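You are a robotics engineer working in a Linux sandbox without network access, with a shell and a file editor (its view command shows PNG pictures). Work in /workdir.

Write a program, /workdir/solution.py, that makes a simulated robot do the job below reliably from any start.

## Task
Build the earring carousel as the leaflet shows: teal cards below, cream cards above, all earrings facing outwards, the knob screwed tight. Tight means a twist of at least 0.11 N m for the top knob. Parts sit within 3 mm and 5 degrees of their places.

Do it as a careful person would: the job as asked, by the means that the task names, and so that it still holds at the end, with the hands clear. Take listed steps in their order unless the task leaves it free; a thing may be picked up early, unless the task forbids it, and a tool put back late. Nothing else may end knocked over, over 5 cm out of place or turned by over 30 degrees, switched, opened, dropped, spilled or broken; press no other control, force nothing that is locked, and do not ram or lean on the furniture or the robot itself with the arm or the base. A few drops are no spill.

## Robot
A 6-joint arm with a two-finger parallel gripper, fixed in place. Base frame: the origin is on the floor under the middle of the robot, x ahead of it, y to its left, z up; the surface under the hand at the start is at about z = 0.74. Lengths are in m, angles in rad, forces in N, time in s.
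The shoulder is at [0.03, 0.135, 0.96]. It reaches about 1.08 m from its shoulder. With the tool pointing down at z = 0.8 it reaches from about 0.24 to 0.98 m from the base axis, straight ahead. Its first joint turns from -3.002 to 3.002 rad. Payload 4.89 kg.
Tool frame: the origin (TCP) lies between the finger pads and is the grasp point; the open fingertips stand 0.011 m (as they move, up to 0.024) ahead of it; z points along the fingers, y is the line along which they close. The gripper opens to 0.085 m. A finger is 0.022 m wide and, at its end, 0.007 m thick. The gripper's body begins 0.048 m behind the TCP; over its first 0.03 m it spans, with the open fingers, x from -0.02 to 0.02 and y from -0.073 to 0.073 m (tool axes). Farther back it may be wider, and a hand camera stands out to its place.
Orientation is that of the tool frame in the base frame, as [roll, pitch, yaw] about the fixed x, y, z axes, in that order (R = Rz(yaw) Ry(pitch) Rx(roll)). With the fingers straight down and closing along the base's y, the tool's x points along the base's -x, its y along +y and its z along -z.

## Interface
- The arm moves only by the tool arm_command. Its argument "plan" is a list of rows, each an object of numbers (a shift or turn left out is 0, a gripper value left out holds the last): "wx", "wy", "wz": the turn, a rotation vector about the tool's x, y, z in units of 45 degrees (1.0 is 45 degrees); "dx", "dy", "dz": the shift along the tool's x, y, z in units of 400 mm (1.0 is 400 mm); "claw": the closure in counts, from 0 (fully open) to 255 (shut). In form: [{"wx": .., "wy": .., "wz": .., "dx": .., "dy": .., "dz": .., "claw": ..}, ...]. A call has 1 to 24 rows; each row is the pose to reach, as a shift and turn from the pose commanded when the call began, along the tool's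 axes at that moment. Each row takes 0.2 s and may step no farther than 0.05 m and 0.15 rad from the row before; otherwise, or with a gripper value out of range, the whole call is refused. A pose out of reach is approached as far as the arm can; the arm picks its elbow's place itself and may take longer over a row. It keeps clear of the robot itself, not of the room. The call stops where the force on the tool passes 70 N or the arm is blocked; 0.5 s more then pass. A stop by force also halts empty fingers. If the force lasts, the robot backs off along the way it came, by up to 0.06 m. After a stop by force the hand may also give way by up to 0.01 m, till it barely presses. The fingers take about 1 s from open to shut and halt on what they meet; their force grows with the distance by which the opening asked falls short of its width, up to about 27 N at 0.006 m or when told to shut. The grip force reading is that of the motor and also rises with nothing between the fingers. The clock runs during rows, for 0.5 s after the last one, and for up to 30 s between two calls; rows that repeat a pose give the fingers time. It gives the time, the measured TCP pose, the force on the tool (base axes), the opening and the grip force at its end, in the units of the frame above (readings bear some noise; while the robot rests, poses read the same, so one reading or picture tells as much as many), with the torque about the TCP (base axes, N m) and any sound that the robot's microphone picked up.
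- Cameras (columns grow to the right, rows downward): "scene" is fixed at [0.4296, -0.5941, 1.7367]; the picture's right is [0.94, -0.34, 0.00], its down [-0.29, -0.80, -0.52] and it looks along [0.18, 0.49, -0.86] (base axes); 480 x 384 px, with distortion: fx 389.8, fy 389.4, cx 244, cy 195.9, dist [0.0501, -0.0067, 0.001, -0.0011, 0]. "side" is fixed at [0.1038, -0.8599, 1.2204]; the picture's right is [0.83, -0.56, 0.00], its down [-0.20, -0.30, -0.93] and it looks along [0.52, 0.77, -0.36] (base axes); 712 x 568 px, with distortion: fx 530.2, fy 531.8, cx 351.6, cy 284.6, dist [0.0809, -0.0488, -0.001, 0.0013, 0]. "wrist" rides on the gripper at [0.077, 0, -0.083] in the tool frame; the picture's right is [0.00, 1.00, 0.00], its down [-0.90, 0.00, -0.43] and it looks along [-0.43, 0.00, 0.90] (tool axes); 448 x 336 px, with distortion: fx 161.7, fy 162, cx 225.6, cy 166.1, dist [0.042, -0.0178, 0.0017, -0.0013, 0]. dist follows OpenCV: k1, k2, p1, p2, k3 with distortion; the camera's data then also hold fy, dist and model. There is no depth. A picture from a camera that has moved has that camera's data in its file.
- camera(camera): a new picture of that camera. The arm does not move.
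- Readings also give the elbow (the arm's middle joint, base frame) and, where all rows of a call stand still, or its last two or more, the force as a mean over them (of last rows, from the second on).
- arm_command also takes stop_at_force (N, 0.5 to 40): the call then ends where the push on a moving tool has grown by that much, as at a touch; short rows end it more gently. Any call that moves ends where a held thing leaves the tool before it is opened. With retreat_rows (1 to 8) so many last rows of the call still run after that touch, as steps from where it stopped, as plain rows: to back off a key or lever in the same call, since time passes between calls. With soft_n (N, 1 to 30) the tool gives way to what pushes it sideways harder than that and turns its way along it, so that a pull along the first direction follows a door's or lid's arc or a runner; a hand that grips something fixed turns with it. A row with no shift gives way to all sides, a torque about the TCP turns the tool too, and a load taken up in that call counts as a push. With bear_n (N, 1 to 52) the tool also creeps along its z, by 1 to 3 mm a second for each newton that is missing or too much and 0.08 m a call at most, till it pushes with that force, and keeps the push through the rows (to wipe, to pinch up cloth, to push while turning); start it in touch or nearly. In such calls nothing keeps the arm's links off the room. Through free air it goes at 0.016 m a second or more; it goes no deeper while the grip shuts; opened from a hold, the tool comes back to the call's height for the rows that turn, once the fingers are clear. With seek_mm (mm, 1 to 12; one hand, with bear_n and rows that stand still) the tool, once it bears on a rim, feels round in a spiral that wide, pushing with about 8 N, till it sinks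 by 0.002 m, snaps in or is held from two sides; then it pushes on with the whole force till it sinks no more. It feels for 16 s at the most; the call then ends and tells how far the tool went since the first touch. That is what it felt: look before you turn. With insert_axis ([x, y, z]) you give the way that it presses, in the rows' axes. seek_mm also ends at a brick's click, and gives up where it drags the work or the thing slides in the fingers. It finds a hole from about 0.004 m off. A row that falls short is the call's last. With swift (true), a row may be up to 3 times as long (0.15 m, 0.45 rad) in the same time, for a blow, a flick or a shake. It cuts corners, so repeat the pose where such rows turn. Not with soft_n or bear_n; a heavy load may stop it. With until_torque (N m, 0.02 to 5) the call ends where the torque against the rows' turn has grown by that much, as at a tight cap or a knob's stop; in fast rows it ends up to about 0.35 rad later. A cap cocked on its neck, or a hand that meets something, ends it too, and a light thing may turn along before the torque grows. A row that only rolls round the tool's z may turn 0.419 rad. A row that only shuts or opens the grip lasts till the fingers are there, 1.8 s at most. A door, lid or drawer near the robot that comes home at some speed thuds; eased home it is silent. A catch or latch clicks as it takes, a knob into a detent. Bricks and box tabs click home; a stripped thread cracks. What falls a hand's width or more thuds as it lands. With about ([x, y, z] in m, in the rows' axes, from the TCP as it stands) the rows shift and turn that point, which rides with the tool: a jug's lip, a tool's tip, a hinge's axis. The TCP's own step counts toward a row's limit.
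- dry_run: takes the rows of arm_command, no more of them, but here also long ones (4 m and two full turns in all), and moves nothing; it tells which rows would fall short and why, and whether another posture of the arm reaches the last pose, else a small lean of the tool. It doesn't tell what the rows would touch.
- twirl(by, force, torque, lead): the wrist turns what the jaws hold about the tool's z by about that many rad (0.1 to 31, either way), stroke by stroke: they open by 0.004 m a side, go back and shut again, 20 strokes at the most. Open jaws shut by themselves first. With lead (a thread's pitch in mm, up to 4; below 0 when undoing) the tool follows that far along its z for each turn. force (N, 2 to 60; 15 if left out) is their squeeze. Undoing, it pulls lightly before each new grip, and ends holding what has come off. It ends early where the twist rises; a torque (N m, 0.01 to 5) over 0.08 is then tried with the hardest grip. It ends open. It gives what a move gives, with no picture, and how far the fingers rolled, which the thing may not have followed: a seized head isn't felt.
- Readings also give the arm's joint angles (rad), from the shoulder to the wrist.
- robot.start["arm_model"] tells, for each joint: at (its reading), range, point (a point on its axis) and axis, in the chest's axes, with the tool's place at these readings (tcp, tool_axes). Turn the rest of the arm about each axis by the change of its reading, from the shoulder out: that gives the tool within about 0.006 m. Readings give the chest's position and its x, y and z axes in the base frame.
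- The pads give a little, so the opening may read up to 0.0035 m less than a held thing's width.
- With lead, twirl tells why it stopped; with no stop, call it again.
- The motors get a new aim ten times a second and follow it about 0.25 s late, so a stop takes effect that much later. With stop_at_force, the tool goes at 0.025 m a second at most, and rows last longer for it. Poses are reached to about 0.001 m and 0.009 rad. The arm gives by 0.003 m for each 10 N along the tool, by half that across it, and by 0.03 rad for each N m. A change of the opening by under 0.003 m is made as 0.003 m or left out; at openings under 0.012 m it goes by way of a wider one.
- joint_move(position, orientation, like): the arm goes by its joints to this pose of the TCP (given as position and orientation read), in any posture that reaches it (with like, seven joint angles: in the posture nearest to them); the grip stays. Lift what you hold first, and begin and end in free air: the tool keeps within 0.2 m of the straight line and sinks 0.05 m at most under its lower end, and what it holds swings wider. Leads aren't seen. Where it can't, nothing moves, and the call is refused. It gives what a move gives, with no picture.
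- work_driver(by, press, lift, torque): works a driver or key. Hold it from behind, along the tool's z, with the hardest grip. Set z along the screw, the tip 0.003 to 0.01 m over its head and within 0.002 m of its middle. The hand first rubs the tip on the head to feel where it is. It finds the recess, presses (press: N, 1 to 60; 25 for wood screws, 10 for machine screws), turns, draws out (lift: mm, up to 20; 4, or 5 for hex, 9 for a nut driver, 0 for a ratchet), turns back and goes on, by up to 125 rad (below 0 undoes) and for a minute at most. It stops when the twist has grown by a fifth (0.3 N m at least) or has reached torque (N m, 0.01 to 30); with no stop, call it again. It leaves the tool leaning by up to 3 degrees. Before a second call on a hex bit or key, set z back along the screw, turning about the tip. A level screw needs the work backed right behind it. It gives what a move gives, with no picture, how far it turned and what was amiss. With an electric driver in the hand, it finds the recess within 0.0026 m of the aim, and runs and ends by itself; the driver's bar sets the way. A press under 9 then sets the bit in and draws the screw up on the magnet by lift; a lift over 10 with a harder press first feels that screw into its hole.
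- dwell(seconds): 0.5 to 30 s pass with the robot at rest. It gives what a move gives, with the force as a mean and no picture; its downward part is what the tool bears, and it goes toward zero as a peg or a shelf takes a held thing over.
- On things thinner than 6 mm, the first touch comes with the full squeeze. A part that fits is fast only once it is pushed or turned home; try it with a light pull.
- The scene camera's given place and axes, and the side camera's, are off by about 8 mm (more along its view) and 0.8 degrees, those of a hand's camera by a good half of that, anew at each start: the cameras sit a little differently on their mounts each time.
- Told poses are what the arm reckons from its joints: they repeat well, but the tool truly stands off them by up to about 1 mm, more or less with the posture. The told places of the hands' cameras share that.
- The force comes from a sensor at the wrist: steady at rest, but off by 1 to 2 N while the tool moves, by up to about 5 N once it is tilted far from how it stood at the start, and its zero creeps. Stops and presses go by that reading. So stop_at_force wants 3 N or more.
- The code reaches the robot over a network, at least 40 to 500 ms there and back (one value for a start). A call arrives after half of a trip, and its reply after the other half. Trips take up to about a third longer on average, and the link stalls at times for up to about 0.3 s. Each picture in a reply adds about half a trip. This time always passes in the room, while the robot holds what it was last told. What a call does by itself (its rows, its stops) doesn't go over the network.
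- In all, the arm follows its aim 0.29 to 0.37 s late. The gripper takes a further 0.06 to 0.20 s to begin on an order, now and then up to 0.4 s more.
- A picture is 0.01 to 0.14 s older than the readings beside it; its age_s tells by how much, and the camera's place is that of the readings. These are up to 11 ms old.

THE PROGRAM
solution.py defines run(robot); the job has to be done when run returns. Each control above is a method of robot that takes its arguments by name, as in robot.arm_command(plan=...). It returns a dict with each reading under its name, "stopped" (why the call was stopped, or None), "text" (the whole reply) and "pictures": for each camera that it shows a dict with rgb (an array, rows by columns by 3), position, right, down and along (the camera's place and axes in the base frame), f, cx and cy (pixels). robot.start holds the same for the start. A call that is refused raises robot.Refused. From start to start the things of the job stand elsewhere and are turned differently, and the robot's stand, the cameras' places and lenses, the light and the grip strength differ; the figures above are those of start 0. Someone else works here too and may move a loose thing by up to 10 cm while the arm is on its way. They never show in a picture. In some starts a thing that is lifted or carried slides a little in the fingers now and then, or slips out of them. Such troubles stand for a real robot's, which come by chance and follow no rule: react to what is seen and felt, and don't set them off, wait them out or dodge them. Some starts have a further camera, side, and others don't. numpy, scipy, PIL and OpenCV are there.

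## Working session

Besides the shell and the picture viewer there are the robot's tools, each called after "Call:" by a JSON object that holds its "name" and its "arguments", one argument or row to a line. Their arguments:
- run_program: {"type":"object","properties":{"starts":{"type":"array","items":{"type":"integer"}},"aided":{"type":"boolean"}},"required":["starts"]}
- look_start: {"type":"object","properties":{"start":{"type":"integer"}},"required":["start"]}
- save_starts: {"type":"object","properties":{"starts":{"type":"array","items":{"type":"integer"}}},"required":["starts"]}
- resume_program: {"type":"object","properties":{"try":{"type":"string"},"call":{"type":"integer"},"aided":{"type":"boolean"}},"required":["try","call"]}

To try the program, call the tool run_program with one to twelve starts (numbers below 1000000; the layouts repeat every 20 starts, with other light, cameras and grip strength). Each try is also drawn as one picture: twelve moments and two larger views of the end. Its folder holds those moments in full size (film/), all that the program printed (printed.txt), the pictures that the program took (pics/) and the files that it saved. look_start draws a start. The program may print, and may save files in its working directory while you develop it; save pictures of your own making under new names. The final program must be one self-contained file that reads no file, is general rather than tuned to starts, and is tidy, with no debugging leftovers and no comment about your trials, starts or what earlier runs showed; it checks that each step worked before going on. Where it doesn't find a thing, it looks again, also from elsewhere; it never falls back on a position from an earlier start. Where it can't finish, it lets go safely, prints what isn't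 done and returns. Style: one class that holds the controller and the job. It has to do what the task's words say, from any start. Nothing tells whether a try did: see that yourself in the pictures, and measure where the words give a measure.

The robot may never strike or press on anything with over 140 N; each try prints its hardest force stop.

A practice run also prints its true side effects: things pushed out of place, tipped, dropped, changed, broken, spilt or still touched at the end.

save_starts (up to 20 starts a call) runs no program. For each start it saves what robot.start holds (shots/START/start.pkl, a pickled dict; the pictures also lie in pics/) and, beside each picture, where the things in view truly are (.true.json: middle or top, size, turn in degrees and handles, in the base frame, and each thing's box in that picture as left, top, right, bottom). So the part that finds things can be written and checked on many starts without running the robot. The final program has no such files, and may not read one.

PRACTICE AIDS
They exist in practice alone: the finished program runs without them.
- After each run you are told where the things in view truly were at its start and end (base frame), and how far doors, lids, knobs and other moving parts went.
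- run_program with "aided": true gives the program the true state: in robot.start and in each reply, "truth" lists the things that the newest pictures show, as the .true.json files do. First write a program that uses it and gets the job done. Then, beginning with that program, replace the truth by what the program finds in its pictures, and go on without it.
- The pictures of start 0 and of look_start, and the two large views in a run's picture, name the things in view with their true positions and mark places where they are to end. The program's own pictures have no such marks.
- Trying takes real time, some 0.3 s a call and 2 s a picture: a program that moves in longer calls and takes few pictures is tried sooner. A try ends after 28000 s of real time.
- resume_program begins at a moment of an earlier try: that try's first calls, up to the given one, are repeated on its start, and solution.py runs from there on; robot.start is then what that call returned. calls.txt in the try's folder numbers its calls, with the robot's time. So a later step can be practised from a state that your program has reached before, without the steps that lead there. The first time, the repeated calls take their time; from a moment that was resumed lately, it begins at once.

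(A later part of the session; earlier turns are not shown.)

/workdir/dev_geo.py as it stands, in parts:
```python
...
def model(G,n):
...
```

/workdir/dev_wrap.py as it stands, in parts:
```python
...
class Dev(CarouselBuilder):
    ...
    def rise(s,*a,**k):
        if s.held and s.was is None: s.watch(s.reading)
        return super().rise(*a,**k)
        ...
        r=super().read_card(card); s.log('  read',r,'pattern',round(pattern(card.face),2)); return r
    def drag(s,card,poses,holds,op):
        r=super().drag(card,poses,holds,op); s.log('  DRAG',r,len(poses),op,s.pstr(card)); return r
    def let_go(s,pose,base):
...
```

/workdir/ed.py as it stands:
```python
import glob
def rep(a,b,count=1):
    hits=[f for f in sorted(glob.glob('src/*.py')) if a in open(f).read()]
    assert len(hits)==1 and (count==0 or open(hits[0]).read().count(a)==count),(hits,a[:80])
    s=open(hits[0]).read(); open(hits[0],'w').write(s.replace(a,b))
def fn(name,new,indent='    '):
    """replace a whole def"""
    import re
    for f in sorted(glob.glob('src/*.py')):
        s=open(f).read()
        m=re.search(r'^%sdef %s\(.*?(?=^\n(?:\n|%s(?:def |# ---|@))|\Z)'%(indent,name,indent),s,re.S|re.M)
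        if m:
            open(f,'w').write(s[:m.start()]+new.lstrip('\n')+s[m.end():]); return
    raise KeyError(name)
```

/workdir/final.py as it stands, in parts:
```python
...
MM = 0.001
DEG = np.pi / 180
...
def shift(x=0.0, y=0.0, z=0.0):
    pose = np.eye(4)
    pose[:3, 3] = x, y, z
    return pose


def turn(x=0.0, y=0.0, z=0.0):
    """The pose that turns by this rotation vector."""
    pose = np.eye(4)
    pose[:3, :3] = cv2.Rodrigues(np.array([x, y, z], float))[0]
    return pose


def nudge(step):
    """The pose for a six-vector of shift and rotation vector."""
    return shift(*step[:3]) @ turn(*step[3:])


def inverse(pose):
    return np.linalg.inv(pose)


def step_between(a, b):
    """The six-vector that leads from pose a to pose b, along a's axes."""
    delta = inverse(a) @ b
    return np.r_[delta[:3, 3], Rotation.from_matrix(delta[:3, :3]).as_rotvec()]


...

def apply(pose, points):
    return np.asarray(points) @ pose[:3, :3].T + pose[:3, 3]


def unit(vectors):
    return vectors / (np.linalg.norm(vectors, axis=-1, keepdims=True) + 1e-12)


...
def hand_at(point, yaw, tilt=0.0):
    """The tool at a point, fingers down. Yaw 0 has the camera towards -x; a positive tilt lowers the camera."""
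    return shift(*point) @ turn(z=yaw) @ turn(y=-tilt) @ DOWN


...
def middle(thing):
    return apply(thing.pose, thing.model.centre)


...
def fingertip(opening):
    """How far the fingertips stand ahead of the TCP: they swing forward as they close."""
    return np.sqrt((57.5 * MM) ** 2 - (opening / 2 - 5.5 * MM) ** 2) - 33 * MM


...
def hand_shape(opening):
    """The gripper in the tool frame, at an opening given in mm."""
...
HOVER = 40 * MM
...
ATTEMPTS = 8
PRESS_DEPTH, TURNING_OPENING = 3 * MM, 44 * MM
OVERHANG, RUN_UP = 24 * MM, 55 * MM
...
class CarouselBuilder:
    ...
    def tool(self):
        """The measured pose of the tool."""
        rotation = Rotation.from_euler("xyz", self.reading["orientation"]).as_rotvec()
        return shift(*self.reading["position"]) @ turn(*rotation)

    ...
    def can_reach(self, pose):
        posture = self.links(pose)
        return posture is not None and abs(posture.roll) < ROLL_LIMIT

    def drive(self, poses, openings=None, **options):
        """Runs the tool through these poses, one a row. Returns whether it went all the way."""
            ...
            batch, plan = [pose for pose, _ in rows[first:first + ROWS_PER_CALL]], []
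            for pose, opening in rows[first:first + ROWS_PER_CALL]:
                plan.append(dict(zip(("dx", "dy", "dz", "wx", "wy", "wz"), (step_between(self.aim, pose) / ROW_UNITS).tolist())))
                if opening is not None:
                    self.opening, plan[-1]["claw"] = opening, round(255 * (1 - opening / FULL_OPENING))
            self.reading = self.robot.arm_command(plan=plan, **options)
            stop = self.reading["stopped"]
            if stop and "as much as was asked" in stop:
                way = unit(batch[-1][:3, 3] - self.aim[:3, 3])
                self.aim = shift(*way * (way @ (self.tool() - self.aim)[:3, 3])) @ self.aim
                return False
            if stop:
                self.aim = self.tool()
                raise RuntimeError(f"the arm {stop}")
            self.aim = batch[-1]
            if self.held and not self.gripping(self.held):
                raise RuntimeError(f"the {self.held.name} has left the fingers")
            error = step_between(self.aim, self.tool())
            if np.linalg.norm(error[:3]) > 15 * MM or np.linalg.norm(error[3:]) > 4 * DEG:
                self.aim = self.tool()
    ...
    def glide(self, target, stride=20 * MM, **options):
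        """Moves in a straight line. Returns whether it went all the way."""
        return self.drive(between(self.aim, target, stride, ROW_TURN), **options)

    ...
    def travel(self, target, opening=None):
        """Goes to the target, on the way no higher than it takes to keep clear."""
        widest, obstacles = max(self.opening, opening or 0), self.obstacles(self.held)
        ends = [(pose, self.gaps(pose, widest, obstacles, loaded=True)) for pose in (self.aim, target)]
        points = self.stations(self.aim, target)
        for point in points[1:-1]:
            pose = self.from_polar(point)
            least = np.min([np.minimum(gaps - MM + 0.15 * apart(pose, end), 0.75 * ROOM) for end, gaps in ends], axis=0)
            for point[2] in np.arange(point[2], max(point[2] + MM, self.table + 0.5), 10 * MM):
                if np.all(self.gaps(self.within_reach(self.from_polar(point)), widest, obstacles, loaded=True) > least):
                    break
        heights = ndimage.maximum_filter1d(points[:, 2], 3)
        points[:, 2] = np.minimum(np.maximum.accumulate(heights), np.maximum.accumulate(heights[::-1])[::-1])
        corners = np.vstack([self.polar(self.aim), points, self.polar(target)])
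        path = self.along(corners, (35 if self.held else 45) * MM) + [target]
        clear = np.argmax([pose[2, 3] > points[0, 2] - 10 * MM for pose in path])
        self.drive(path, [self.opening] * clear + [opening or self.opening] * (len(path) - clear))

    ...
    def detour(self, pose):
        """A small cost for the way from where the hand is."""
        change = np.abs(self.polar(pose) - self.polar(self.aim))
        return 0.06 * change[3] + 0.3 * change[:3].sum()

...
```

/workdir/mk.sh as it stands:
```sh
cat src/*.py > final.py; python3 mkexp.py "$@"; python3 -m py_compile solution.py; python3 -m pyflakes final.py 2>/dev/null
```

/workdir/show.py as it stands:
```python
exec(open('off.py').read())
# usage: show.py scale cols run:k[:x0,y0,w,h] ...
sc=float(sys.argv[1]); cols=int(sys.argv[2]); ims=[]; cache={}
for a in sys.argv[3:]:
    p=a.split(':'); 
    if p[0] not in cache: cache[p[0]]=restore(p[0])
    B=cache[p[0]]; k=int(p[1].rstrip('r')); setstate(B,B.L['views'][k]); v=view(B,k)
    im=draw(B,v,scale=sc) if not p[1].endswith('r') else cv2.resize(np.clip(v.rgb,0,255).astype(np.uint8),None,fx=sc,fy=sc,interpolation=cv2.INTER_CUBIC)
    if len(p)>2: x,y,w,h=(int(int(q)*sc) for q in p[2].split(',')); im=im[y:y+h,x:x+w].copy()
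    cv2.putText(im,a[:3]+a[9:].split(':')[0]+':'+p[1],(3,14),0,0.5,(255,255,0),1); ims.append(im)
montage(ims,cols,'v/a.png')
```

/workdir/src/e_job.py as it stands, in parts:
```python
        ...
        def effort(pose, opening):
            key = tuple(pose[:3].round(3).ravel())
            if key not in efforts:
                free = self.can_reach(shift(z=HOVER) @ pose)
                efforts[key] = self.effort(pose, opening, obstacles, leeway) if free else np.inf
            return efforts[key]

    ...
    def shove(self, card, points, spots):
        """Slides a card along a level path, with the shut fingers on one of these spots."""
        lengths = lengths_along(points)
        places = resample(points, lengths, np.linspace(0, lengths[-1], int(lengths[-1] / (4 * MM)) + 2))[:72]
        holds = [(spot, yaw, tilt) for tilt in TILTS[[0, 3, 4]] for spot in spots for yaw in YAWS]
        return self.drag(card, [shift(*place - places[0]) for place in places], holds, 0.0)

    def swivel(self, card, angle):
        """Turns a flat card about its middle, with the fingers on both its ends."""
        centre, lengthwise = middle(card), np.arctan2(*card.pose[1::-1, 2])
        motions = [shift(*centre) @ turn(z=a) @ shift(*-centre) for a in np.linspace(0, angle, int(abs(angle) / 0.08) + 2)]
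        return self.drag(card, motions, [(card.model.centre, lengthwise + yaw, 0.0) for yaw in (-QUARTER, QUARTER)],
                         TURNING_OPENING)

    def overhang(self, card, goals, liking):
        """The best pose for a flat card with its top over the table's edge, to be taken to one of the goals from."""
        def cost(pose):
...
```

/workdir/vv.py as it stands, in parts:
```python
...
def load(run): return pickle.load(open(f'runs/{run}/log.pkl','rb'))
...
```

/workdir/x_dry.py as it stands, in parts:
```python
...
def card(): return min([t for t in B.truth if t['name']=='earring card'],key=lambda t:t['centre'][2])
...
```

```bash
cd /workdir && python3 - <<'E'
exec(open('ed.py').read())
rep('''        widest, obstacles = max(self.opening, opening or 0), self.obstacles(self.held)
''','''        opening = self.opening if opening is None else opening
        widest, obstacles = max(self.opening, opening), self.obstacles(self.held)
''')
rep('[opening or self.opening] * (len(path) - clear)','[opening] * (len(path) - clear)')
E
sh mk.sh "dict(steps=1,limit=130)" 020_start0:27:3 020_start4:39:4 020_start7:40:4 020_start8:44:6 020_start6:22:3 020_start11:76:13 >/dev/null
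```

```text
(no output)
```

Call:
{"name": "resume_program", "arguments": {
  "try": "020_start7",
  "call": 148,
  "aided": true
}}

```text
start 7: the program ran to its end; ended at 437 s after 39 calls; force stops 0; side effects: none; picture: runs/027_start7/film.png
truly, at the start (base frame, m): carousel foot middle [0.448, -0.451, 0.842], turned -22.0 degrees; bearing ring middle [0.634, -0.566, 0.745], turned -15.0 degrees; spacer tube middle [0.526, -0.125, 0.767], turned 50.0 degrees; large tier middle [0.599, -0.327, 0.76], turned 135.0 degrees; earring card middle [0.909, -0.282, 0.782], turned -137.0 degrees; earring card middle [0.759, -0.42, 0.782], turned -137.0 degrees; earring card middle [0.375, -0.733, 0.782], turned -136.0 degrees; earring card middle [0.326, -0.78, 0.782], turned -136.0 degrees; small tier middle [0.242, -0.567, 0.775], turned -41.0 degrees; earring card middle [0.859, -0.328, 0.782], turned -137.0 degrees; earring card middle [0.709, -0.466, 0.782], turned -137.0 degrees; earring card middle [0.424, -0.685, 0.782], turned -136.0 degrees; earring card middle [0.229, -0.875, 0.782], turned -136.0 degrees; top knob middle [0.234, -0.961, 0.749], turned -102.0 degrees; earring card middle [0.809, -0.374, 0.782], turned -137.0 degrees; card rack middle [0.81, -0.375, 0.751], turned -137.0 degrees
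truly, at the end (base frame, m): carousel foot middle [0.448, -0.451, 0.842], turned -22.0 degrees; bearing ring middle [0.448, -0.451, 0.761], turned -1.0 degrees; spacer tube middle [0.526, -0.125, 0.767], turned 50.0 degrees; large tier middle [0.448, -0.451, 0.786], turned 134.0 degrees; earring card middle [0.405, -0.408, 0.806], turned -136.0 degrees; earring card middle [0.612, 0.063, 0.742], turned 154.0 degrees; earring card middle [0.375, -0.733, 0.782], turned -136.0 degrees; earring card middle [0.326, -0.78, 0.782], turned -136.0 degrees; small tier middle [0.242, -0.567, 0.775], turned -41.0 degrees; earring card middle [0.859, -0.328, 0.782], turned -137.0 degrees; earring card middle [0.709, -0.466, 0.782], turned -137.0 degrees; earring card middle [0.424, -0.685, 0.782], turned -136.0 degrees; earring card middle [0.229, -0.875, 0.782], turned -136.0 degrees; top knob middle [0.234, -0.961, 0.749], turned -102.0 degrees
Setback at teal card 2: the arm did not get where it was sent.
Setback at teal card 2: there is no clear way to take the teal card.
Setback at teal card 2: there is no clear way to take the teal card.
Setback at teal card 2: there is no clear way to take the teal card.
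Setback at teal card 2: there is no clear way to take the teal card.
Setback at teal card 2: there is no clear way to take the teal card.
Setback at teal card 2: there is no clear way to take the teal card.
Setback at teal card 2: there is no clear way to take the teal card.
Not done: teal card 2, teal card 3, teal card 4, the spacer, the small tier, the knob, cream card 1, cream card 2, cream card 3, cream card 4
```

```bash
cd /workdir; sed 's/  */ /g' runs/027_start7/log.txt | grep -v search | head -70 | cut -c1-170
```

```text
[0 336s] STEP 4 teal card 2
[2 339s] LOST ['teal card'] v 0
[4 344s] LOCATED teal card at [ 621.2 -264.6 1. ] lean 90 x_up 1.00 top -111 base None err [ 0.2 0.4 -0.5] yaw 20.9 tilt 90
[5 356s] STOP [3] row 8: the force on the tool changed by a [0.6217, -0.2649, 0.7678] [0.6, -0.1, 1.0] 0.0 
[11 379s] DRAG True 72 0.0 at [615.3 18.7 1. ] lean 90 x_up 1.00 top -111 base None err [-1.7 7.7 -0.5] yaw 17.9 tilt 90
[13 382s] measure teal card v [2] True 79/79 move [ 0. -2.4 6.3 3.1 -0. 0. ] err [-0. 0.3 -0.5] yaw 21.0 tilt 90
[14 386s] STOP [3] row 8: the force on the tool changed by a [0.6163, 0.011, 0.7678] [0.3, 0.5, 0.6] 0.0 
[18 396s] DRAG True 14 0.0 at [607.1 61.4 1. ] lean 90 x_up 1.00 top -108 base None err [-1.9 2.4 -0.5] yaw 21.0 tilt 90
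[20 398s] measure teal card v [3] True 79/79 move [ 0. -2.3 1.9 0.6 -0. 0. ] err [-0. -0.2 -0.5] yaw 21.6 tilt 90
[21 401s] STOP [3] row 8: the force on the tool changed by a [0.6091, 0.0585, 0.7638] [-0.2, -0.3, 0.2] 0.0447 
[23 405s] STOP [9] row 10: the force on the tool changed by [0.6095, 0.0582, 0.7642] [-1.1, 0.3, 3.5] 0.0385 
[25 410s] PRINT Setback at teal card 2: the arm did not get where it was sent.
[27 413s] DRAG False 27 0.044 at [609. 58.8 1. ] lean 90 x_up 1.00 top -108 base None err [-3. -4.2 -0.5] yaw 29.6 tilt 90
[27 413s] PRINT Setback at teal card 2: there is no clear way to take the teal card.
[29 418s] DRAG False 27 0.044 at [609. 58.8 1. ] lean 90 x_up 1.00 top -108 base None err [-3. -4.2 -0.5] yaw 29.6 tilt 90
[29 418s] PRINT Setback at teal card 2: there is no clear way to take the teal card.
[31 422s] DRAG False 27 0.044 at [609. 58.8 1. ] lean 90 x_up 1.00 top -108 base None err [-3. -4.2 -0.5] yaw 29.6 tilt 90
[31 422s] PRINT Setback at teal card 2: there is no clear way to take the teal card.
[33 426s] DRAG False 27 0.044 at [609. 58.8 1. ] lean 90 x_up 1.00 top -108 base None err [-3. -4.2 -0.5] yaw 29.6 tilt 90
[33 426s] PRINT Setback at teal card 2: there is no clear way to take the teal card.
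[35 430s] DRAG False 27 0.044 at [609. 58.8 1. ] lean 90 x_up 1.00 top -108 base None err [-3. -4.2 -0.5] yaw 29.6 tilt 90
[35 430s] PRINT Setback at teal card 2: there is no clear way to take the teal card.
[37 433s] DRAG False 27 0.044 at [609. 58.8 1. ] lean 90 x_up 1.00 top -108 base None err [-3. -4.2 -0.5] yaw 29.6 tilt 90
[37 433s] PRINT Setback at teal card 2: there is no clear way to take the teal card.
[39 437s] DRAG False 27 0.044 at [609. 58.8 1. ] lean 90 x_up 1.00 top -108 base None err [-3. -4.2 -0.5] yaw 29.6 tilt 90
[39 437s] PRINT Setback at teal card 2: there is no clear way to take the teal card.
[39 437s] PRINT Not done: teal card 2, teal card 3, teal card 4, the spacer, the small tier, the knob, cream card 1, cream card 2, cream card 3, cream card 4
[39 437s] real 101 cpu 23 pics 4
```

```bash
cd /workdir && python3 - <<'E'
import pickle,numpy as np
for run in ('027_start7',):
    L=pickle.load(open(f'runs/{run}/log.pkl','rb'))
    for n,k,r in L['calls'][2:26]:
        print(n,k,round(r['clock'],1),r['position'],np.round(np.degrees(r['orientation']),1),r['ft_force'],r['ft_torque'],r['width'],r['finger_force'],str(r['stopped'])[:30], np.round(r['joint angles'],2)[-3:])
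    print()
E
sed -n 1,5p runs/027_start7/calls.txt | cut -c1-200
```

```text
arm_command {} 356.1 [0.6214, -0.265, 0.7868] [1.798e+02 1.000e-01 1.798e+02] [-0.1, 0.1, -0.3] [0.0, -0.02, 0.0] 0.0 23.7 None [ 2.38  1.57 -0.66]
arm_command {'stop_at_force': 3} 358.7 [0.6217, -0.2649, 0.7678] [179.8   0.  179.8] [0.6, -0.1, 1.0] [-0.02, 0.06, 0.01] 0.0 19.1 stopped in row 8: the force on [ 2.42  1.57 -0.66]
arm_command {'stop_at_force': 20} 360.0 [0.6217, -0.2649, 0.7677] [1.798e+02 1.000e-01 1.798e+02] [-0.9, 1.2, 7.1] [0.01, 0.1, 0.02] 0.0 18.7 None [ 2.42  1.57 -0.66]
arm_command {'stop_at_force': 9} 365.7 [0.6203, -0.1739, 0.7678] [-1.798e+02  1.000e-01 -1.796e+02] [-0.9, -2.4, 6.7] [-0.11, -0.08, 0.01] 0.0 18.5 None [ 2.48  1.57 -0.54]
arm_command {'stop_at_force': 9} 371.4 [0.6203, -0.0782, 0.7678] [-179.8    0.2 -179.6] [0.1, -2.7, 6.9] [-0.11, -0.04, 0.01] 0.0 19.6 None [ 2.51  1.57 -0.38]
arm_command {'stop_at_force': 9} 377.0 [0.6157, 0.017, 0.7677] [-179.8    0.2 -179.7] [0.5, -2.5, 6.0] [-0.05, -0.1, 0.0] 0.0 19.1 None [ 2.53  1.57 -0.22]
arm_command {} 379.1 [0.6149, 0.0188, 0.8042] [ 1.800e+02  1.000e-01 -1.797e+02] [-0.5, 0.4, -0.7] [-0.06, -0.09, -0.04] 0.0 23.8 None [ 2.44  1.57 -0.22]
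arm_command {} 381.6 [0.6708, 0.0192, 0.8444] [-179.8  -19.9  179.9] [0.5, 1.2, -0.9] [-0.18, 0.14, 0.03] 0.0848 0.1 None [ 1.76  1.63 -0.16]
arm_command {} 386.3 [0.6163, 0.0111, 0.7868] [ 180.    0. -180.] [0.0, 0.2, -0.3] [-0.02, 0.01, 0.01] 0.0 21.1 None [ 2.47  1.57 -0.22]
arm_command {'stop_at_force': 3} 388.9 [0.6163, 0.011, 0.7678] [-179.9    0.  -180. ] [0.3, 0.5, 0.6] [-0.08, 0.05, -0.01] 0.0 19.2 stopped in row 8: the force on [ 2.52  1.57 -0.22]
arm_command {'stop_at_force': 20} 390.1 [0.6163, 0.011, 0.7677] [-179.9    0.  -180. ] [-1.3, 0.9, 7.3] [-0.07, 0.13, 0.0] 0.0 19.0 None [ 2.52  1.57 -0.22]
arm_command {'stop_at_force': 9} 393.8 [0.6075, 0.0599, 0.7677] [-1.797e+02  1.000e-01  1.800e+02] [-0.1, -2.6, 5.5] [-0.02, 0.01, 0.0] 0.0 18.5 None [ 2.53  1.57 -0.13]
arm_command {} 395.9 [0.6065, 0.0615, 0.8048] [-179.9    0.   180. ] [-1.0, 0.7, -0.7] [-0.08, -0.14, -0.02] 0.0 21.3 None [ 2.44  1.57 -0.13]
arm_command {} 398.4 [0.6628, 0.0612, 0.8444] [-180.   -19.9 -180. ] [0.7, 0.6, 0.7] [-0.1, 0.09, 0.0] 0.0853 0.1 None [ 1.76  1.61 -0.1 ]
arm_command {} 401.4 [0.6091, 0.0587, 0.785] [-179.8    0.   162.7] [-0.4, -0.1, 0.7] [0.02, -0.04, -0.01] 0.0447 0.0 None [2.48 1.57 0.17]
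arm_command {'stop_at_force': 3} 404.1 [0.6091, 0.0585, 0.7638] [-179.8    0.   162.2] [-0.2, -0.3, 0.2] [0.05, 0.0, 0.01] 0.0447 0.0 stopped in row 8: the force on [2.53 1.57 0.17]
arm_command {'stop_at_force': 20} 405.4 [0.6092, 0.0585, 0.7634] [-179.8    0.   162.2] [-1.4, -0.2, 7.2] [0.1, 0.05, -0.01] 0.0447 0.8 None [2.54 1.57 0.17]
arm_command {'stop_at_force': 9} 408.1 [0.6095, 0.0582, 0.7642] [180.   0. 132.] [-1.1, 0.3, 3.5] [-0.01, -0.11, -0.05] 0.0385 0.3 stopped in row 10: the force o [2.53 1.57 0.7 ]
arm_command {} 410.2 [0.6096, 0.0587, 0.8033] [180.    0.  131.9] [-0.1, 0.5, -0.5] [-0.07, -0.01, -0.01] 0.0435 0.0 None [2.44 1.57 0.7 ]
arm_command {} 411.9 [0.6096, 0.0588, 0.8034] [180.    0.  131.9] [0.0, 0.4, -0.6] [-0.04, 0.01, -0.01] 0.0615 0.0 None [2.44 1.57 0.7 ]
arm_command {} 413.4 [0.5773, 0.0547, 0.8429] [1.800e+02 1.000e-01 1.319e+02] [0.6, -0.3, -0.3] [0.04, 0.11, -0.01] 0.0615 0.1 None [2.37 1.57 0.68]
arm_command {} 416.2 [0.5775, 0.0547, 0.8428] [180.    0.  131.9] [0.6, -0.5, -0.4] [0.07, 0.1, -0.01] 0.0795 0.0 None [2.37 1.57 0.68]
arm_command {} 417.6 [0.5778, 0.0547, 0.8838] [1.800e+02 1.000e-01 1.319e+02] [-0.9, 0.0, -0.2] [-0.01, -0.12, -0.01] 0.0795 0.1 None [2.26 1.57 0.68]
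arm_command {} 420.2 [0.5777, 0.0547, 0.8835] [180.    0.  131.9] [-0.9, -0.1, -0.1] [0.01, -0.12, -0.01] 0.0853 0.0 None [2.26 1.57 0.68]

1 4.3 s arm_command
2 4.6 s camera
3 8.9 s arm_command
4 9.2 s camera
5 13.8 s arm_command
```

```bash
cd /workdir && python3 - <<'E'
exec(open('ed.py').read())
rep('''                way = unit(batch[-1][:3, 3] - self.aim[:3, 3])
                self.aim = shift(*way * (way @ (self.tool() - self.aim)[:3, 3])) @ self.aim
                return False
''','''                self.aim = nearest_on([self.aim] + batch, self.tool())
                return False
''')
rep('''def apply(pose, points):''','''def nearest_on(path, pose):
    """The pose on a path, or just beyond its ends, that comes nearest to a pose."""
    weights, options = np.repeat([1, 0.05], 3), []
    for a, b in zip(path, path[1:]):
        step, wanted = step_between(a, b) * weights, step_between(a, pose) * weights
        share = np.clip(step @ wanted / (step @ step + 1e-12), -1, 2)
        options.append((np.linalg.norm(wanted - share * step), a @ nudge(share * step / weights)))
    return min(options, key=lambda option: option[0])[1]


def apply(pose, points):''')
rep('PRESS_DEPTH, TURNING_OPENING = 3 * MM, 44 * MM','PRESS_DEPTH = 3 * MM\nFORK_OPENING, FORK_PLAY = 56.5 * MM, 11 * DEG')
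fn('drag','''
    def drag(self, card, motions, holds, opening, depth):
        """Takes a card through as many of these motions as there is room for, the fingertips so deep past their touch.

        A hold is a spot on the card, and the hand's yaw and tilt. Returns whether any hold served.
        """
        obstacles, best = self.obstacles(card), (np.inf, [])
        for spot, yaw, tilt in holds:
            start = hand_at(apply(card.pose, spot) + [0, 0, MM], yaw, tilt)
            start = start @ shift(np.sign(tilt) * 11 * MM, 0, -fingertip(opening))
            path = [motion @ start for motion in motions]
            cost = 30 * np.linalg.norm(spot - holds[0][0]) + 4 * abs(tilt) + self.detour(start)
            if cost - len(path) / 2 < best[0] and self.can_reach(shift(z=HOVER) @ start):
                efforts = list(takewhile(np.isfinite, (self.effort(pose, opening, obstacles, 20 * MM) for pose in path[::3])))
                path = path[:3 * len(efforts)]
                if len(path) >= min(5, len(motions)):
                    best = min(best, (cost + np.mean(efforts) - len(path) / 2, path), key=lambda option: option[0])
        path = best[1]
        if path:
            self.travel(shift(z=HOVER / 2) @ path[0], opening)
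            lowest = apply(path[0], hand_shape(round(opening / MM)).fingers)[:, 2].min()
            self.glide(shift(z=self.table - 2 * MM - lowest) @ path[0], 3 * MM, stop_at_force=3)
            level = shift(z=self.aim[2, 3] - path[0][2, 3] - depth)
            self.drive([level @ path[0]] * 2, stop_at_force=20)
            self.drive([level @ pose for pose in path], stop_at_force=9)
            card.pose = self.aim @ inverse(level @ path[0]) @ card.pose
            self.rise(HOVER, 8 * MM)
        return bool(path)
''')
rep('for place in places], holds, 0.0)','for place in places], holds, 0.0, PRESS_DEPTH)')
fn('swivel','''
    def swivel(self, card, angle):
        """Turns a flat card about its middle, with fingers that stand just clear of its sides and of the table."""
        centre, lengthwise = middle(card), np.arctan2(*card.pose[1::-1, 2])
        beyond = angle + np.sign(angle) * FORK_PLAY
        angles = np.r_[np.linspace(0, beyond, int(abs(beyond) / 0.08) + 2), np.linspace(beyond, angle, 3)]
        return self.drag(card, [shift(*centre) @ turn(z=a) @ shift(*-centre) for a in angles],
                         [(card.model.centre, lengthwise + yaw, 0.0) for yaw in (0, np.pi)], FORK_OPENING, -0.5 * MM)
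''')
E
sh mk.sh "dict(steps=1,limit=130)" 020_start0:27:3 020_start4:39:4 027_start7:3:4 020_start8:44:6 020_start6:22:3 020_start11:76:13; tail -3 runs/027_start7/calls.txt; grep -n "" runs/027_start7/calls.txt | sed -n '146,170p' | tr '\n' ';'
```

```text
020_start0:27:3 view 27 call 80 skip 3
020_start4:39:4 view 39 call 120 skip 4
027_start7:3:4 view 3 call 20 skip 4
020_start8:44:6 view 44 call 166 skip 6
020_start6:22:3 view 22 call 62 skip 3
020_start11:76:13 view 76 call 281 skip 13
185 433.2 s arm_command
186 435.8 s arm_command
187 437.2 s arm_command
146:146 330.9 s camera;147:147 335.5 s arm_command;148:148 335.8 s camera;149:149 339.3 s arm_command;150:150 339.5 s camera;151:151 344.0 s arm_command;152:152 344.2 s camera;153:153 356.1 s arm_command;154:154 358.7 s arm_command;155:155 360.0 s arm_command;156:156 365.7 s arm_command;157:157 371.4 s arm_command;158:158 377.0 s arm_command;159:159 379.1 s arm_command;160:160 381.6 s arm_command;161:161 381.8 s camera;162:162 386.3 s arm_command;163:163 388.9 s arm_command;164:164 390.1 s arm_command;165:165 393.8 s arm_command;166:166 395.9 s arm_command;167:167 398.4 s arm_command;168:168 398.7 s camera;169:169 401.4 s arm_command;170:170 404.1 s arm_command;
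```

Call:
{"name": "resume_program", "arguments": {
  "try": "027_start7",
  "call": 168,
  "aided": true
}}

```text
start 7: the program ran to its end; ended at 399 s after 0 calls; force stops 0; side effects: none; picture: runs/028_start7/film.png
truly, at the start (base frame, m): carousel foot middle [0.448, -0.451, 0.842], turned -22.0 degrees; bearing ring middle [0.634, -0.566, 0.745], turned -15.0 degrees; spacer tube middle [0.526, -0.125, 0.767], turned 50.0 degrees; large tier middle [0.599, -0.327, 0.76], turned 135.0 degrees; earring card middle [0.909, -0.282, 0.782], turned -137.0 degrees; earring card middle [0.759, -0.42, 0.782], turned -137.0 degrees; earring card middle [0.375, -0.733, 0.782], turned -136.0 degrees; earring card middle [0.326, -0.78, 0.782], turned -136.0 degrees; small tier middle [0.242, -0.567, 0.775], turned -41.0 degrees; earring card middle [0.859, -0.328, 0.782], turned -137.0 degrees; earring card middle [0.709, -0.466, 0.782], turned -137.0 degrees; earring card middle [0.424, -0.685, 0.782], turned -136.0 degrees; earring card middle [0.229, -0.875, 0.782], turned -136.0 degrees; top knob middle [0.234, -0.961, 0.749], turned -102.0 degrees; earring card middle [0.809, -0.374, 0.782], turned -137.0 degrees; card rack middle [0.81, -0.375, 0.751], turned -137.0 degrees
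truly, at the end (base frame, m): carousel foot middle [0.448, -0.451, 0.842], turned -22.0 degrees; spacer tube middle [0.526, -0.125, 0.767], turned 50.0 degrees; large tier middle [0.448, -0.451, 0.786], turned 134.0 degrees; earring card middle [0.405, -0.408, 0.806], turned -136.0 degrees; earring card middle [0.609, 0.059, 0.742], turned 162.0 degrees; earring card middle [0.375, -0.733, 0.782], turned -136.0 degrees; earring card middle [0.326, -0.78, 0.782], turned -136.0 degrees; small tier middle [0.242, -0.567, 0.775], turned -41.0 degrees; earring card middle [0.859, -0.328, 0.782], turned -137.0 degrees; earring card middle [0.709, -0.466, 0.782], turned -137.0 degrees; earring card middle [0.424, -0.685, 0.782], turned -136.0 degrees; earring card middle [0.229, -0.875, 0.782], turned -136.0 degrees; top knob middle [0.234, -0.961, 0.749], turned -102.0 degrees
^^^
                     [(card.model.centre, lengthwise + yaw, 0.0) for yaw in (0, np.pi)], FORK_OPENING, -0.5 * MM)
                     ^^^^^^^^^^^^^^^^^^^^^^^^^^^^^^^^^^^^^^^^^^^^^^^^^^^^^^^^^^^^^^^^^^^^^^^^^^^^^^^^^^^^^^^^^^^^
TypeError: Dev.drag() takes 5 positional arguments but 6 were given
```

```bash
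cd /workdir; sed 's/  */ /g' runs/028_start7/log.txt | grep -v search | head -50 | cut -c1-170
```

```text
[0 399s] STEP 4 teal card 2
[0 399s] Traceback (most recent call last):
 File "solution.py", line 1984, in run
 try: exec(EXP.get('code','B.build()'),{**globals(),'B':B})
 ~~~~^^^^^^^^^^^^^^^^^^^^^^^^^^^^^^^^^^^^^^^^^^^^^^^^^
 File "<string>", line 1, in <module>
 File "solution.py", line 1841, in build
 while steps and self.persist(*steps[0]):
 ~~~~~~~~~~~~^^^^^^^^^^^
 File "solution.py", line 1959, in persist
 s.log('STEP',s.step,name); r=super().persist(name,step)
 ~~~~~~~~~~~~~~~^^^^^^^^^^^
 File "solution.py", line 1852, in persist
 step()
 ~~~~^^
 File "solution.py", line 1836, in <lambda>
 *[(f"teal card {k + 1}", lambda: self.hang_card("teal", "large tier")) for k in range(4)],
 ~~~~~~~~~~~~~~^^^^^^^^^^^^^^^^^^^^^^
 File "solution.py", line 1829, in hang_card
 self.slot_in(tier, self.fetch(card, tier, self.free_seats(tier, card), lambda tilt: abs(tilt - 30 * DEG) / 2))
 ~~~~~~~~~~^^^^^^^^^^^^^^^^^^^^^^^^^^^^^^^^^^^^^^^^^^^^^^^^^^^^^^^^^^^^^^^^^^^^^^^^^^^^^^^^
 File "solution.py", line 1709, in fetch
 if not (card and thing.base is None and self.slide_card(thing, goals, liking)):
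 ~~~~~~~~~~~~~~~^^^^^^^^^^^^^^^^^^^^^^
 File "solution.py", line 1684, in slide_card
 moved = self.swivel(card, angle)
 File "solution.py", line 1646, in swivel
 return self.drag(card, [shift(*centre) @ turn(z=a) @ shift(*-centre) for a in angles],
 ~~~~~~~~~^^^^^^^^^^^^^^^^^^^^^^^^^^^^^^^^^^^^^^^^^^^^^^^^^^^^^^^^^^^^^^^^^^^^^^
 [(card.model.centre, lengthwise + yaw, 0.0) for yaw in (0, np.pi)], FORK_OPENING, -0.5 * MM)
 ^^^^^^^^^^^^^^^^^^^^^^^^^^^^^^^^^^^^^^^^^^^^^^^^^^^^^^^^^^^^^^^^^^^^^^^^^^^^^^^^^^^^^^^^^^^^
TypeError: Dev.drag() takes 5 positional arguments but 6 were given

[0 399s] real 1 cpu 2 pics 0
```

```bash
cd /workdir && sed -i 's/def drag(s,card,poses,holds,op):/def drag(s,card,poses,holds,op,d):/; s/super().drag(card,poses,holds,op)/super().drag(card,poses,holds,op,d)/' dev_wrap.py && sh mk.sh "dict(steps=1,limit=130)" 020_start0:27:3 020_start4:39:4 027_start7:3:4 020_start8:44:6 020_start6:22:3 020_start11:76:13 >/dev/null
```

```text
(no output)
```

Call:
{"name": "resume_program", "arguments": {
  "try": "027_start7",
  "call": 168,
  "aided": true
}}

```text
start 7: the program ran to its end; ended at 620 s after 90 calls; force stops 0; side effects: ec teal1 is still touched; picture: runs/029_start7/film.png
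truly, at the start (base frame, m): carousel foot middle [0.448, -0.451, 0.842], turned -22.0 degrees; bearing ring middle [0.634, -0.566, 0.745], turned -15.0 degrees; spacer tube middle [0.526, -0.125, 0.767], turned 50.0 degrees; large tier middle [0.599, -0.327, 0.76], turned 135.0 degrees; earring card middle [0.909, -0.282, 0.782], turned -137.0 degrees; earring card middle [0.759, -0.42, 0.782], turned -137.0 degrees; earring card middle [0.375, -0.733, 0.782], turned -136.0 degrees; earring card middle [0.326, -0.78, 0.782], turned -136.0 degrees; small tier middle [0.242, -0.567, 0.775], turned -41.0 degrees; earring card middle [0.859, -0.328, 0.782], turned -137.0 degrees; earring card middle [0.709, -0.466, 0.782], turned -137.0 degrees; earring card middle [0.424, -0.685, 0.782], turned -136.0 degrees; earring card middle [0.229, -0.875, 0.782], turned -136.0 degrees; top knob middle [0.234, -0.961, 0.749], turned -102.0 degrees; earring card middle [0.809, -0.374, 0.782], turned -137.0 degrees; card rack middle [0.81, -0.375, 0.751], turned -137.0 degrees
truly, at the end (base frame, m): carousel foot middle [0.448, -0.451, 0.842], turned -22.0 degrees; spacer tube middle [0.526, -0.125, 0.767], turned 50.0 degrees; large tier middle [0.448, -0.451, 0.786], turned 134.0 degrees; earring card middle [0.405, -0.408, 0.806], turned -136.0 degrees; earring card middle [0.593, 0.06, 1.107], turned 48.0 degrees; earring card middle [0.375, -0.733, 0.782], turned -136.0 degrees; earring card middle [0.326, -0.78, 0.782], turned -136.0 degrees; small tier middle [0.242, -0.567, 0.775], turned -41.0 degrees; earring card middle [0.859, -0.328, 0.782], turned -137.0 degrees; earring card middle [0.709, -0.466, 0.782], turned -137.0 degrees; earring card middle [0.424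, -0.685, 0.782], turned -136.0 degrees; earring card middle [0.229, -0.875, 0.782], turned -136.0 degrees; top knob middle [0.234, -0.961, 0.749], turned -102.0 degrees
Setback at teal card 2: the arm did not get where it was sent.
Setback at teal card 2: the arm did not get where it was sent.
Setback at teal card 2: the arm did not get where it was sent.
Setback at teal card 2: the arm did not get where it was sent.
Setback at teal card 2: the arm did not get where it was sent.
Setback at teal card 2: the arm did not get where it was sent.
Setback at teal card 2: the arm did not get where it was sent.
Setback at teal card 2: the arm did not get where it was sent.
Not done: teal card 2, teal card 3, teal card 4, the spacer, the small tier, the knob, cream card 1, cream card 2, cream card 3, cream card 4
```

```bash
cd /workdir; sed 's/  */ /g' runs/029_start7/log.txt | grep -v search | head -50 | cut -c1-170
```

```text
[0 399s] STEP 4 teal card 2
[1 404s] STOP [3] row 8: the force on the tool changed by a [0.6071, 0.0611, 0.7595] [0.4, 0.4, 0.8] 0.056 
[3 408s] STOP [9] row 21: the force on the tool changed by [0.607, 0.0612, 0.7614] [0.1, -0.3, 0.1] 0.056 
[5 415s] DRAG True 32 0.0565 at [607.1 61.4 1. ] lean 90 x_up 1.00 top 172 base None err [ 1.1 -0.6 -0.5] yaw -31.9 tilt 90
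[7 417s] measure teal card v [0] False 11/80 move [ 0. -0.4 1.9 -5.4 0. -0. ] err [ 1.1 -0.6 -0.5] yaw -31.9 tilt 90
[9 421s] LOST ['teal card'] v 1
[11 426s] LOCATED teal card at [606.3 61.7 1. ] lean 90 x_up 1.00 top -135 base None err [ 0.3 -0.3 -0.5] yaw -44.9 tilt 90
[12 431s] STOP [3] row 8: the force on the tool changed by a [0.6065, 0.0616, 0.7595] [-0.2, 0.5, 1.0] 0.056 
[17 444s] DRAG True 26 0.0565 at [606.3 61.7 1. ] lean 90 x_up 1.00 top 135 base None err [ 0.3 -1.3 -0.5] yaw -17.7 tilt 90
[19 447s] measure teal card v [3] False 11/80 move [ 0. -3.1 1. -6.4 0. 0. ] err [ 0.3 -1.3 -0.5] yaw -17.7 tilt 90
[21 451s] LOST ['teal card'] v 4
[23 456s] LOCATED teal card at [605.8 63. 1. ] lean 90 x_up 1.00 top -162 base None err [-0.2 -0. -0.5] yaw -10.0 tilt 90
[24 460s] STOP [3] row 8: the force on the tool changed by a [0.6057, 0.0625, 0.7595] [0.0, 1.1, 0.6] 0.056 
[26 464s] STOP [9] row 21: the force on the tool changed by [0.6058, 0.0627, 0.7614] [-0.1, 0.6, 0.5] 0.056 
[28 472s] DRAG True 21 0.0565 at [605.8 63. 1. ] lean 90 x_up 1.00 top 131 base None err [-0.2 -2. -0.5] yaw 33.9 tilt 90
[30 474s] measure teal card v [6] False 8/78 move [ 0. -0.7 -1.3 -3.2 -0. -0. ] err [-0.2 -2. -0.5] yaw 33.9 tilt 90
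[32 478s] LOST ['teal card'] v 7
[34 482s] LOCATED teal card at [605.5 64.5 1. ] lean 90 x_up 1.00 top 177 base None err [-0.5 -0.5 -0.5] yaw 32.5 tilt 90
[35 487s] STOP [3] row 9: the force on the tool changed by a [0.6059, 0.0646, 0.7594] [-0.2, 0.4, 0.4] 0.056 
[37 491s] STOP [9] row 16: the force on the tool changed by [0.6056, 0.0648, 0.7612] [-0.3, 0.3, -0.1] 0.056 
[39 498s] DRAG True 16 0.0565 at [605.5 64.5 1. ] lean 90 x_up 1.00 top 134 base None err [ 0.5 -2.5 -0.5] yaw 1.9 tilt 90
[41 500s] measure teal card v [9] True 66/80 move [ 0. 18. 6.2 30.6 0. -0. ] err [-0. -0.9 -0.5] yaw 32.5 tilt 90
[42 503s] STOP [3] row 9: the force on the tool changed by a [0.6049, 0.0663, 0.7595] [-0.1, -0.2, 0.2] 0.056 
[46 513s] DRAG True 13 0.0565 at [605. 66.1 1. ] lean 90 x_up 1.00 top 135 base None err [-0. -1.9 -0.5] yaw 9.5 tilt 90
[48 516s] measure teal card v [10] True 81/81 move [ 0. 14.2 3.5 22.4 0. -0. ] err [ 0.2 -0.4 -0.5] yaw 31.9 tilt 90
[49 518s] STOP [3] row 8: the force on the tool changed by a [0.6055, 0.0678, 0.7597] [0.6, -0.1, 0.6] 0.056 
[53 528s] DRAG True 12 0.0565 at [605.2 67.6 1. ] lean 90 x_up 1.00 top 135 base None err [ 0.2 0.6 -0.5] yaw 19.5 tilt 90
[55 530s] measure teal card v [11] True 80/80 move [ 0. 7.4 0.4 13.5 0. -0. ] err [ 0.2 -0.1 -0.5] yaw 33.0 tilt 90
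[56 533s] STOP [3] row 8: the force on the tool changed by a [0.6054, 0.067, 0.7595] [-0.1, 0.3, 0.6] 0.0565 
[60 542s] DRAG True 10 0.0565 at [605.2 66.9 1. ] lean 90 x_up 1.00 top 135 base None err [-0.8 2.9 -0.5] yaw 25.5 tilt 90
[62 545s] measure teal card v [12] True 80/80 move [ 0. 2.2 -2.9 7. 0. -0. ] err [ 0.1 -0.7 -0.5] yaw 32.5 tilt 90
[63 548s] STOP [3] row 8: the force on the tool changed by a [0.6064, 0.0635, 0.7594] [0.4, 0.1, 0.4] 0.0565 
[67 556s] DRAG True 8 0.0565 at [606.1 63.3 1. ] lean 90 x_up 1.00 top 135 base None err [-0.9 -0.7 -0.5] yaw 29.5 tilt 90
[69 559s] measure teal card v [13] True 80/80 move [ 0. 2.6 -0.1 2.7 0. -0. ] err [-0.1 -0.2 -0.5] yaw 32.3 tilt 90
[70 562s] STOP [3] row 9: the force on the tool changed by a [0.6157, 0.0556, 0.7681] [0.0, 0.5, 0.3] 0.0 
[74 572s] DRAG True 15 0.0 at [568.2 100.3 1. ] lean 90 x_up 1.00 top 138 base None err [-1.8 1.3 -0.5] yaw 32.3 tilt 90
[76 574s] measure teal card v [14] True 80/80 move [ 0. 0.4 -2.5 0.2 0. -0. ] err [ 0.2 -0.2 -0.5] yaw 32.4 tilt 90
[76 574s] PICK teal card tilt 0 gyaw 90.0 roll 1.6 span 0.58 gaps [20. 20. 20. 20. 7.6 20. ]
[82 596s] picked w 0.002 err [ 0.5 -0.1 -1.7] yaw -0.1 tilt 90
[82 596s] ENTER roll -0.2 gaps [20. 13.4 20. 20. 20. 20. ] held err [ 0.5 -0.1 -1.7] yaw -0.1 tilt 90
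[83 612s] PRINT Setback at teal card 2: the arm did not get where it was sent.
[84 613s] PRINT Setback at teal card 2: the arm did not get where it was sent.
[85 614s] PRINT Setback at teal card 2: the arm did not get where it was sent.
[86 615s] PRINT Setback at teal card 2: the arm did not get where it was sent.
[87 616s] PRINT Setback at teal card 2: the arm did not get where it was sent.
[88 617s] PRINT Setback at teal card 2: the arm did not get where it was sent.
[89 618s] PRINT Setback at teal card 2: the arm did not get where it was sent.
[90 620s] PRINT Setback at teal card 2: the arm did not get where it was sent.
[90 620s] PRINT Not done: teal card 2, teal card 3, teal card 4, the spacer, the small tier, the knob, cream card 1, cream card 2, cream card 3, cream card 4
[90 620s] real 187 cpu 37 pics 15
```

```bash
cd /workdir && python3 - <<'E'
import pickle,numpy as np
np.set_printoptions(suppress=True)
L=pickle.load(open(f'runs/029_start7/log.pkl','rb'))
for i,(n,k,r) in enumerate(L['calls']):
    if i<6 or 9<i<15 or i>58:
        print(i,k,round(r['clock'],1),r['position'],np.round(np.degrees(r['orientation']),1),r['ft_force'],r['width'],str(r['stopped'])[:20], np.round(r['joint angles'],2), r.get('sound',''))
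E
python3 show.py 2 2 029_start7:11:100,40,260,200 029_start7:0:100,40,260,200
```

```text
0 {} 403.6 [0.6071, 0.0608, 0.7824] [-179.9    0.2 -108.2] [0.0, 0.2, 0.3] 0.056 None [-0.14  0.48  0.    2.01  2.5   1.57 -1.39] 
1 {'stop_at_force': 3} 406.3 [0.6071, 0.0611, 0.7595] [-180.     0.2 -108.2] [0.4, 0.4, 0.8] 0.056 stopped in row 8: th [-0.14  0.53  0.    2.02  2.55  1.57 -1.39] 
2 {'stop_at_force': 20} 407.6 [0.6071, 0.0611, 0.7595] [-180.     0.2 -108.2] [0.3, 0.6, 0.4] 0.056 None [-0.14  0.53  0.    2.02  2.55  1.57 -1.39] 
3 {'stop_at_force': 9} 412.5 [0.607, 0.0612, 0.7614] [-180.    -0.1  171.9] [0.1, -0.3, 0.1] 0.056 stopped in row 21: t [-0.13  0.52  0.    2.02  2.54  1.57  0.01] 
4 {} 414.6 [0.6072, 0.0611, 0.8016] [-180.    -0.1  172. ] [-0.2, -0.3, -0.2] 0.056 None [-0.13  0.44  0.    2.    2.44  1.57  0.  ] 
5 {} 417.3 [0.6632, 0.0614, 0.8447] [-179.7  -20.1 -180. ] [1.1, 0.5, 0.5] 0.0853 None [-0.1   0.62  0.    1.49  1.76  1.61 -0.1 ] 
10 {'stop_at_force': 20} 435.1 [0.6066, 0.0615, 0.7595] [ 179.9    0.1 -135. ] [-0.2, 0.4, 0.3] 0.056 None [-0.13  0.53  0.    2.02  2.55  1.57 -0.92] 
11 {'stop_at_force': 9} 440.7 [0.6071, 0.0617, 0.7611] [-179.9    0.   124. ] [0.2, 0.2, 2.7] 0.0565 None [-0.13  0.53  0.    2.02  2.54  1.57  0.84] 
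12 {'stop_at_force': 9} 442.0 [0.6071, 0.0618, 0.7611] [180.    0.  135.1] [-1.1, 0.0, 3.1] 0.0565 None [-0.13  0.53  0.    2.02  2.54  1.57  0.65] 
13 {} 444.1 [0.6063, 0.0618, 0.7996] [180.    0.  135.2] [0.2, -0.1, 0.2] 0.056 None [-0.13  0.44  0.    2.    2.45  1.57  0.65] 
14 {} 446.7 [0.6553, 0.0333, 0.8446] [-180.   -20.1  149.7] [0.4, 0.2, -0.2] 0.0853 None [-0.22  0.57  0.    1.57  1.81  1.46  0.3 ] 
59 {} 571.9 [0.577, 0.092, 0.8048] [-179.8    0.1  157.5] [-0.1, -0.2, -0.9] 0.0 None [-0.08  0.39  0.    2.07  2.47  1.57  0.31] 
60 {} 574.5 [0.6171, 0.0725, 0.8443] [179.9 -19.9 150.2] [0.9, 1.2, 0.0] 0.0853 None [-0.17  0.5   0.    1.7   1.87  1.45  0.34] 
61 {} 585.0 [0.5303, 0.1507, 1.2393] [-112.5    0.2 -172. ] [-0.1, 1.4, -0.6] 0.0205 None [0.47 0.21 0.   1.31 0.87 2.64 0.73] 
62 {} 588.8 [0.5116, 0.1615, 0.7412] [ -89.8    0.  -171.9] [-0.8, 2.2, -0.6] 0.0205 None [0.53 1.03 0.   1.58 1.03 2.75 1.58] 
63 {} 589.9 [0.5178, 0.156, 0.7411] [ -89.9    0.  -172. ] [-1.2, 2.4, 0.5] 0.0205 None [0.52 1.03 0.   1.57 1.03 2.76 1.58] 
64 {'stop_at_force': 6} 592.2 [0.5413, 0.1344, 0.7411] [ -89.9    0.  -172. ] [-1.5, 2.5, -0.4] 0.0205 None [0.46 1.04 0.   1.56 1.02 2.82 1.58] 
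65 {} 594.2 [0.5413, 0.1345, 0.741] [ -89.9    0.  -171.9] [-1.4, 2.6, -0.5] 0.002 None [0.46 1.04 0.   1.56 1.02 2.82 1.58] 
66 {} 595.9 [0.5416, 0.1346, 0.7702] [ -89.9    0.  -171.9] [-1.4, 1.7, -0.8] 0.002 None [0.46 0.98 0.   1.58 0.98 2.82 1.58] 
67 {} 612.0 [0.5641, 0.0951, 1.1058] [ -89.9    0.  -171.9] [-0.5, 1.3, -0.6] 0.002 None [0.38 0.47 0.   1.45 0.34 2.9  1.58] 
68 {} 613.1 [0.5641, 0.0951, 1.1054] [ -89.9    0.  -171.9] [-0.5, 1.4, -0.9] 0.002 None [0.38 0.47 0.   1.44 0.34 2.9  1.58] 
69 {} 614.2 [0.5641, 0.0951, 1.1054] [ -89.9    0.  -171.9] [-0.7, 1.4, -0.7] 0.002 None [0.38 0.47 0.   1.44 0.34 2.9  1.58] 
70 {} 615.3 [0.5641, 0.0951, 1.1054] [ -89.9    0.  -171.9] [-0.7, 1.2, -0.9] 0.002 None [0.38 0.47 0.   1.44 0.34 2.9  1.58] 
71 {} 616.3 [0.5641, 0.0951, 1.1054] [ -89.9    0.  -171.9] [-0.6, 1.4, -0.9] 0.002 None [0.38 0.47 0.   1.44 0.34 2.9  1.58] 
72 {} 617.4 [0.5641, 0.0951, 1.1054] [ -89.9    0.  -171.9] [-0.6, 1.2, -0.7] 0.002 None [0.38 0.47 0.   1.44 0.34 2.9  1.58] 
73 {} 618.5 [0.5641, 0.0951, 1.1054] [ -89.9    0.  -171.9] [-0.6, 1.6, -0.8] 0.002 None [0.38 0.47 0.   1.44 0.34 2.9  1.58] 
74 {} 619.7 [0.5641, 0.0951, 1.1054] [ -89.9    0.  -171.9] [-0.5, 1.4, -0.8] 0.002 None [0.38 0.47 0.   1.44 0.34 2.9  1.58] 
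```

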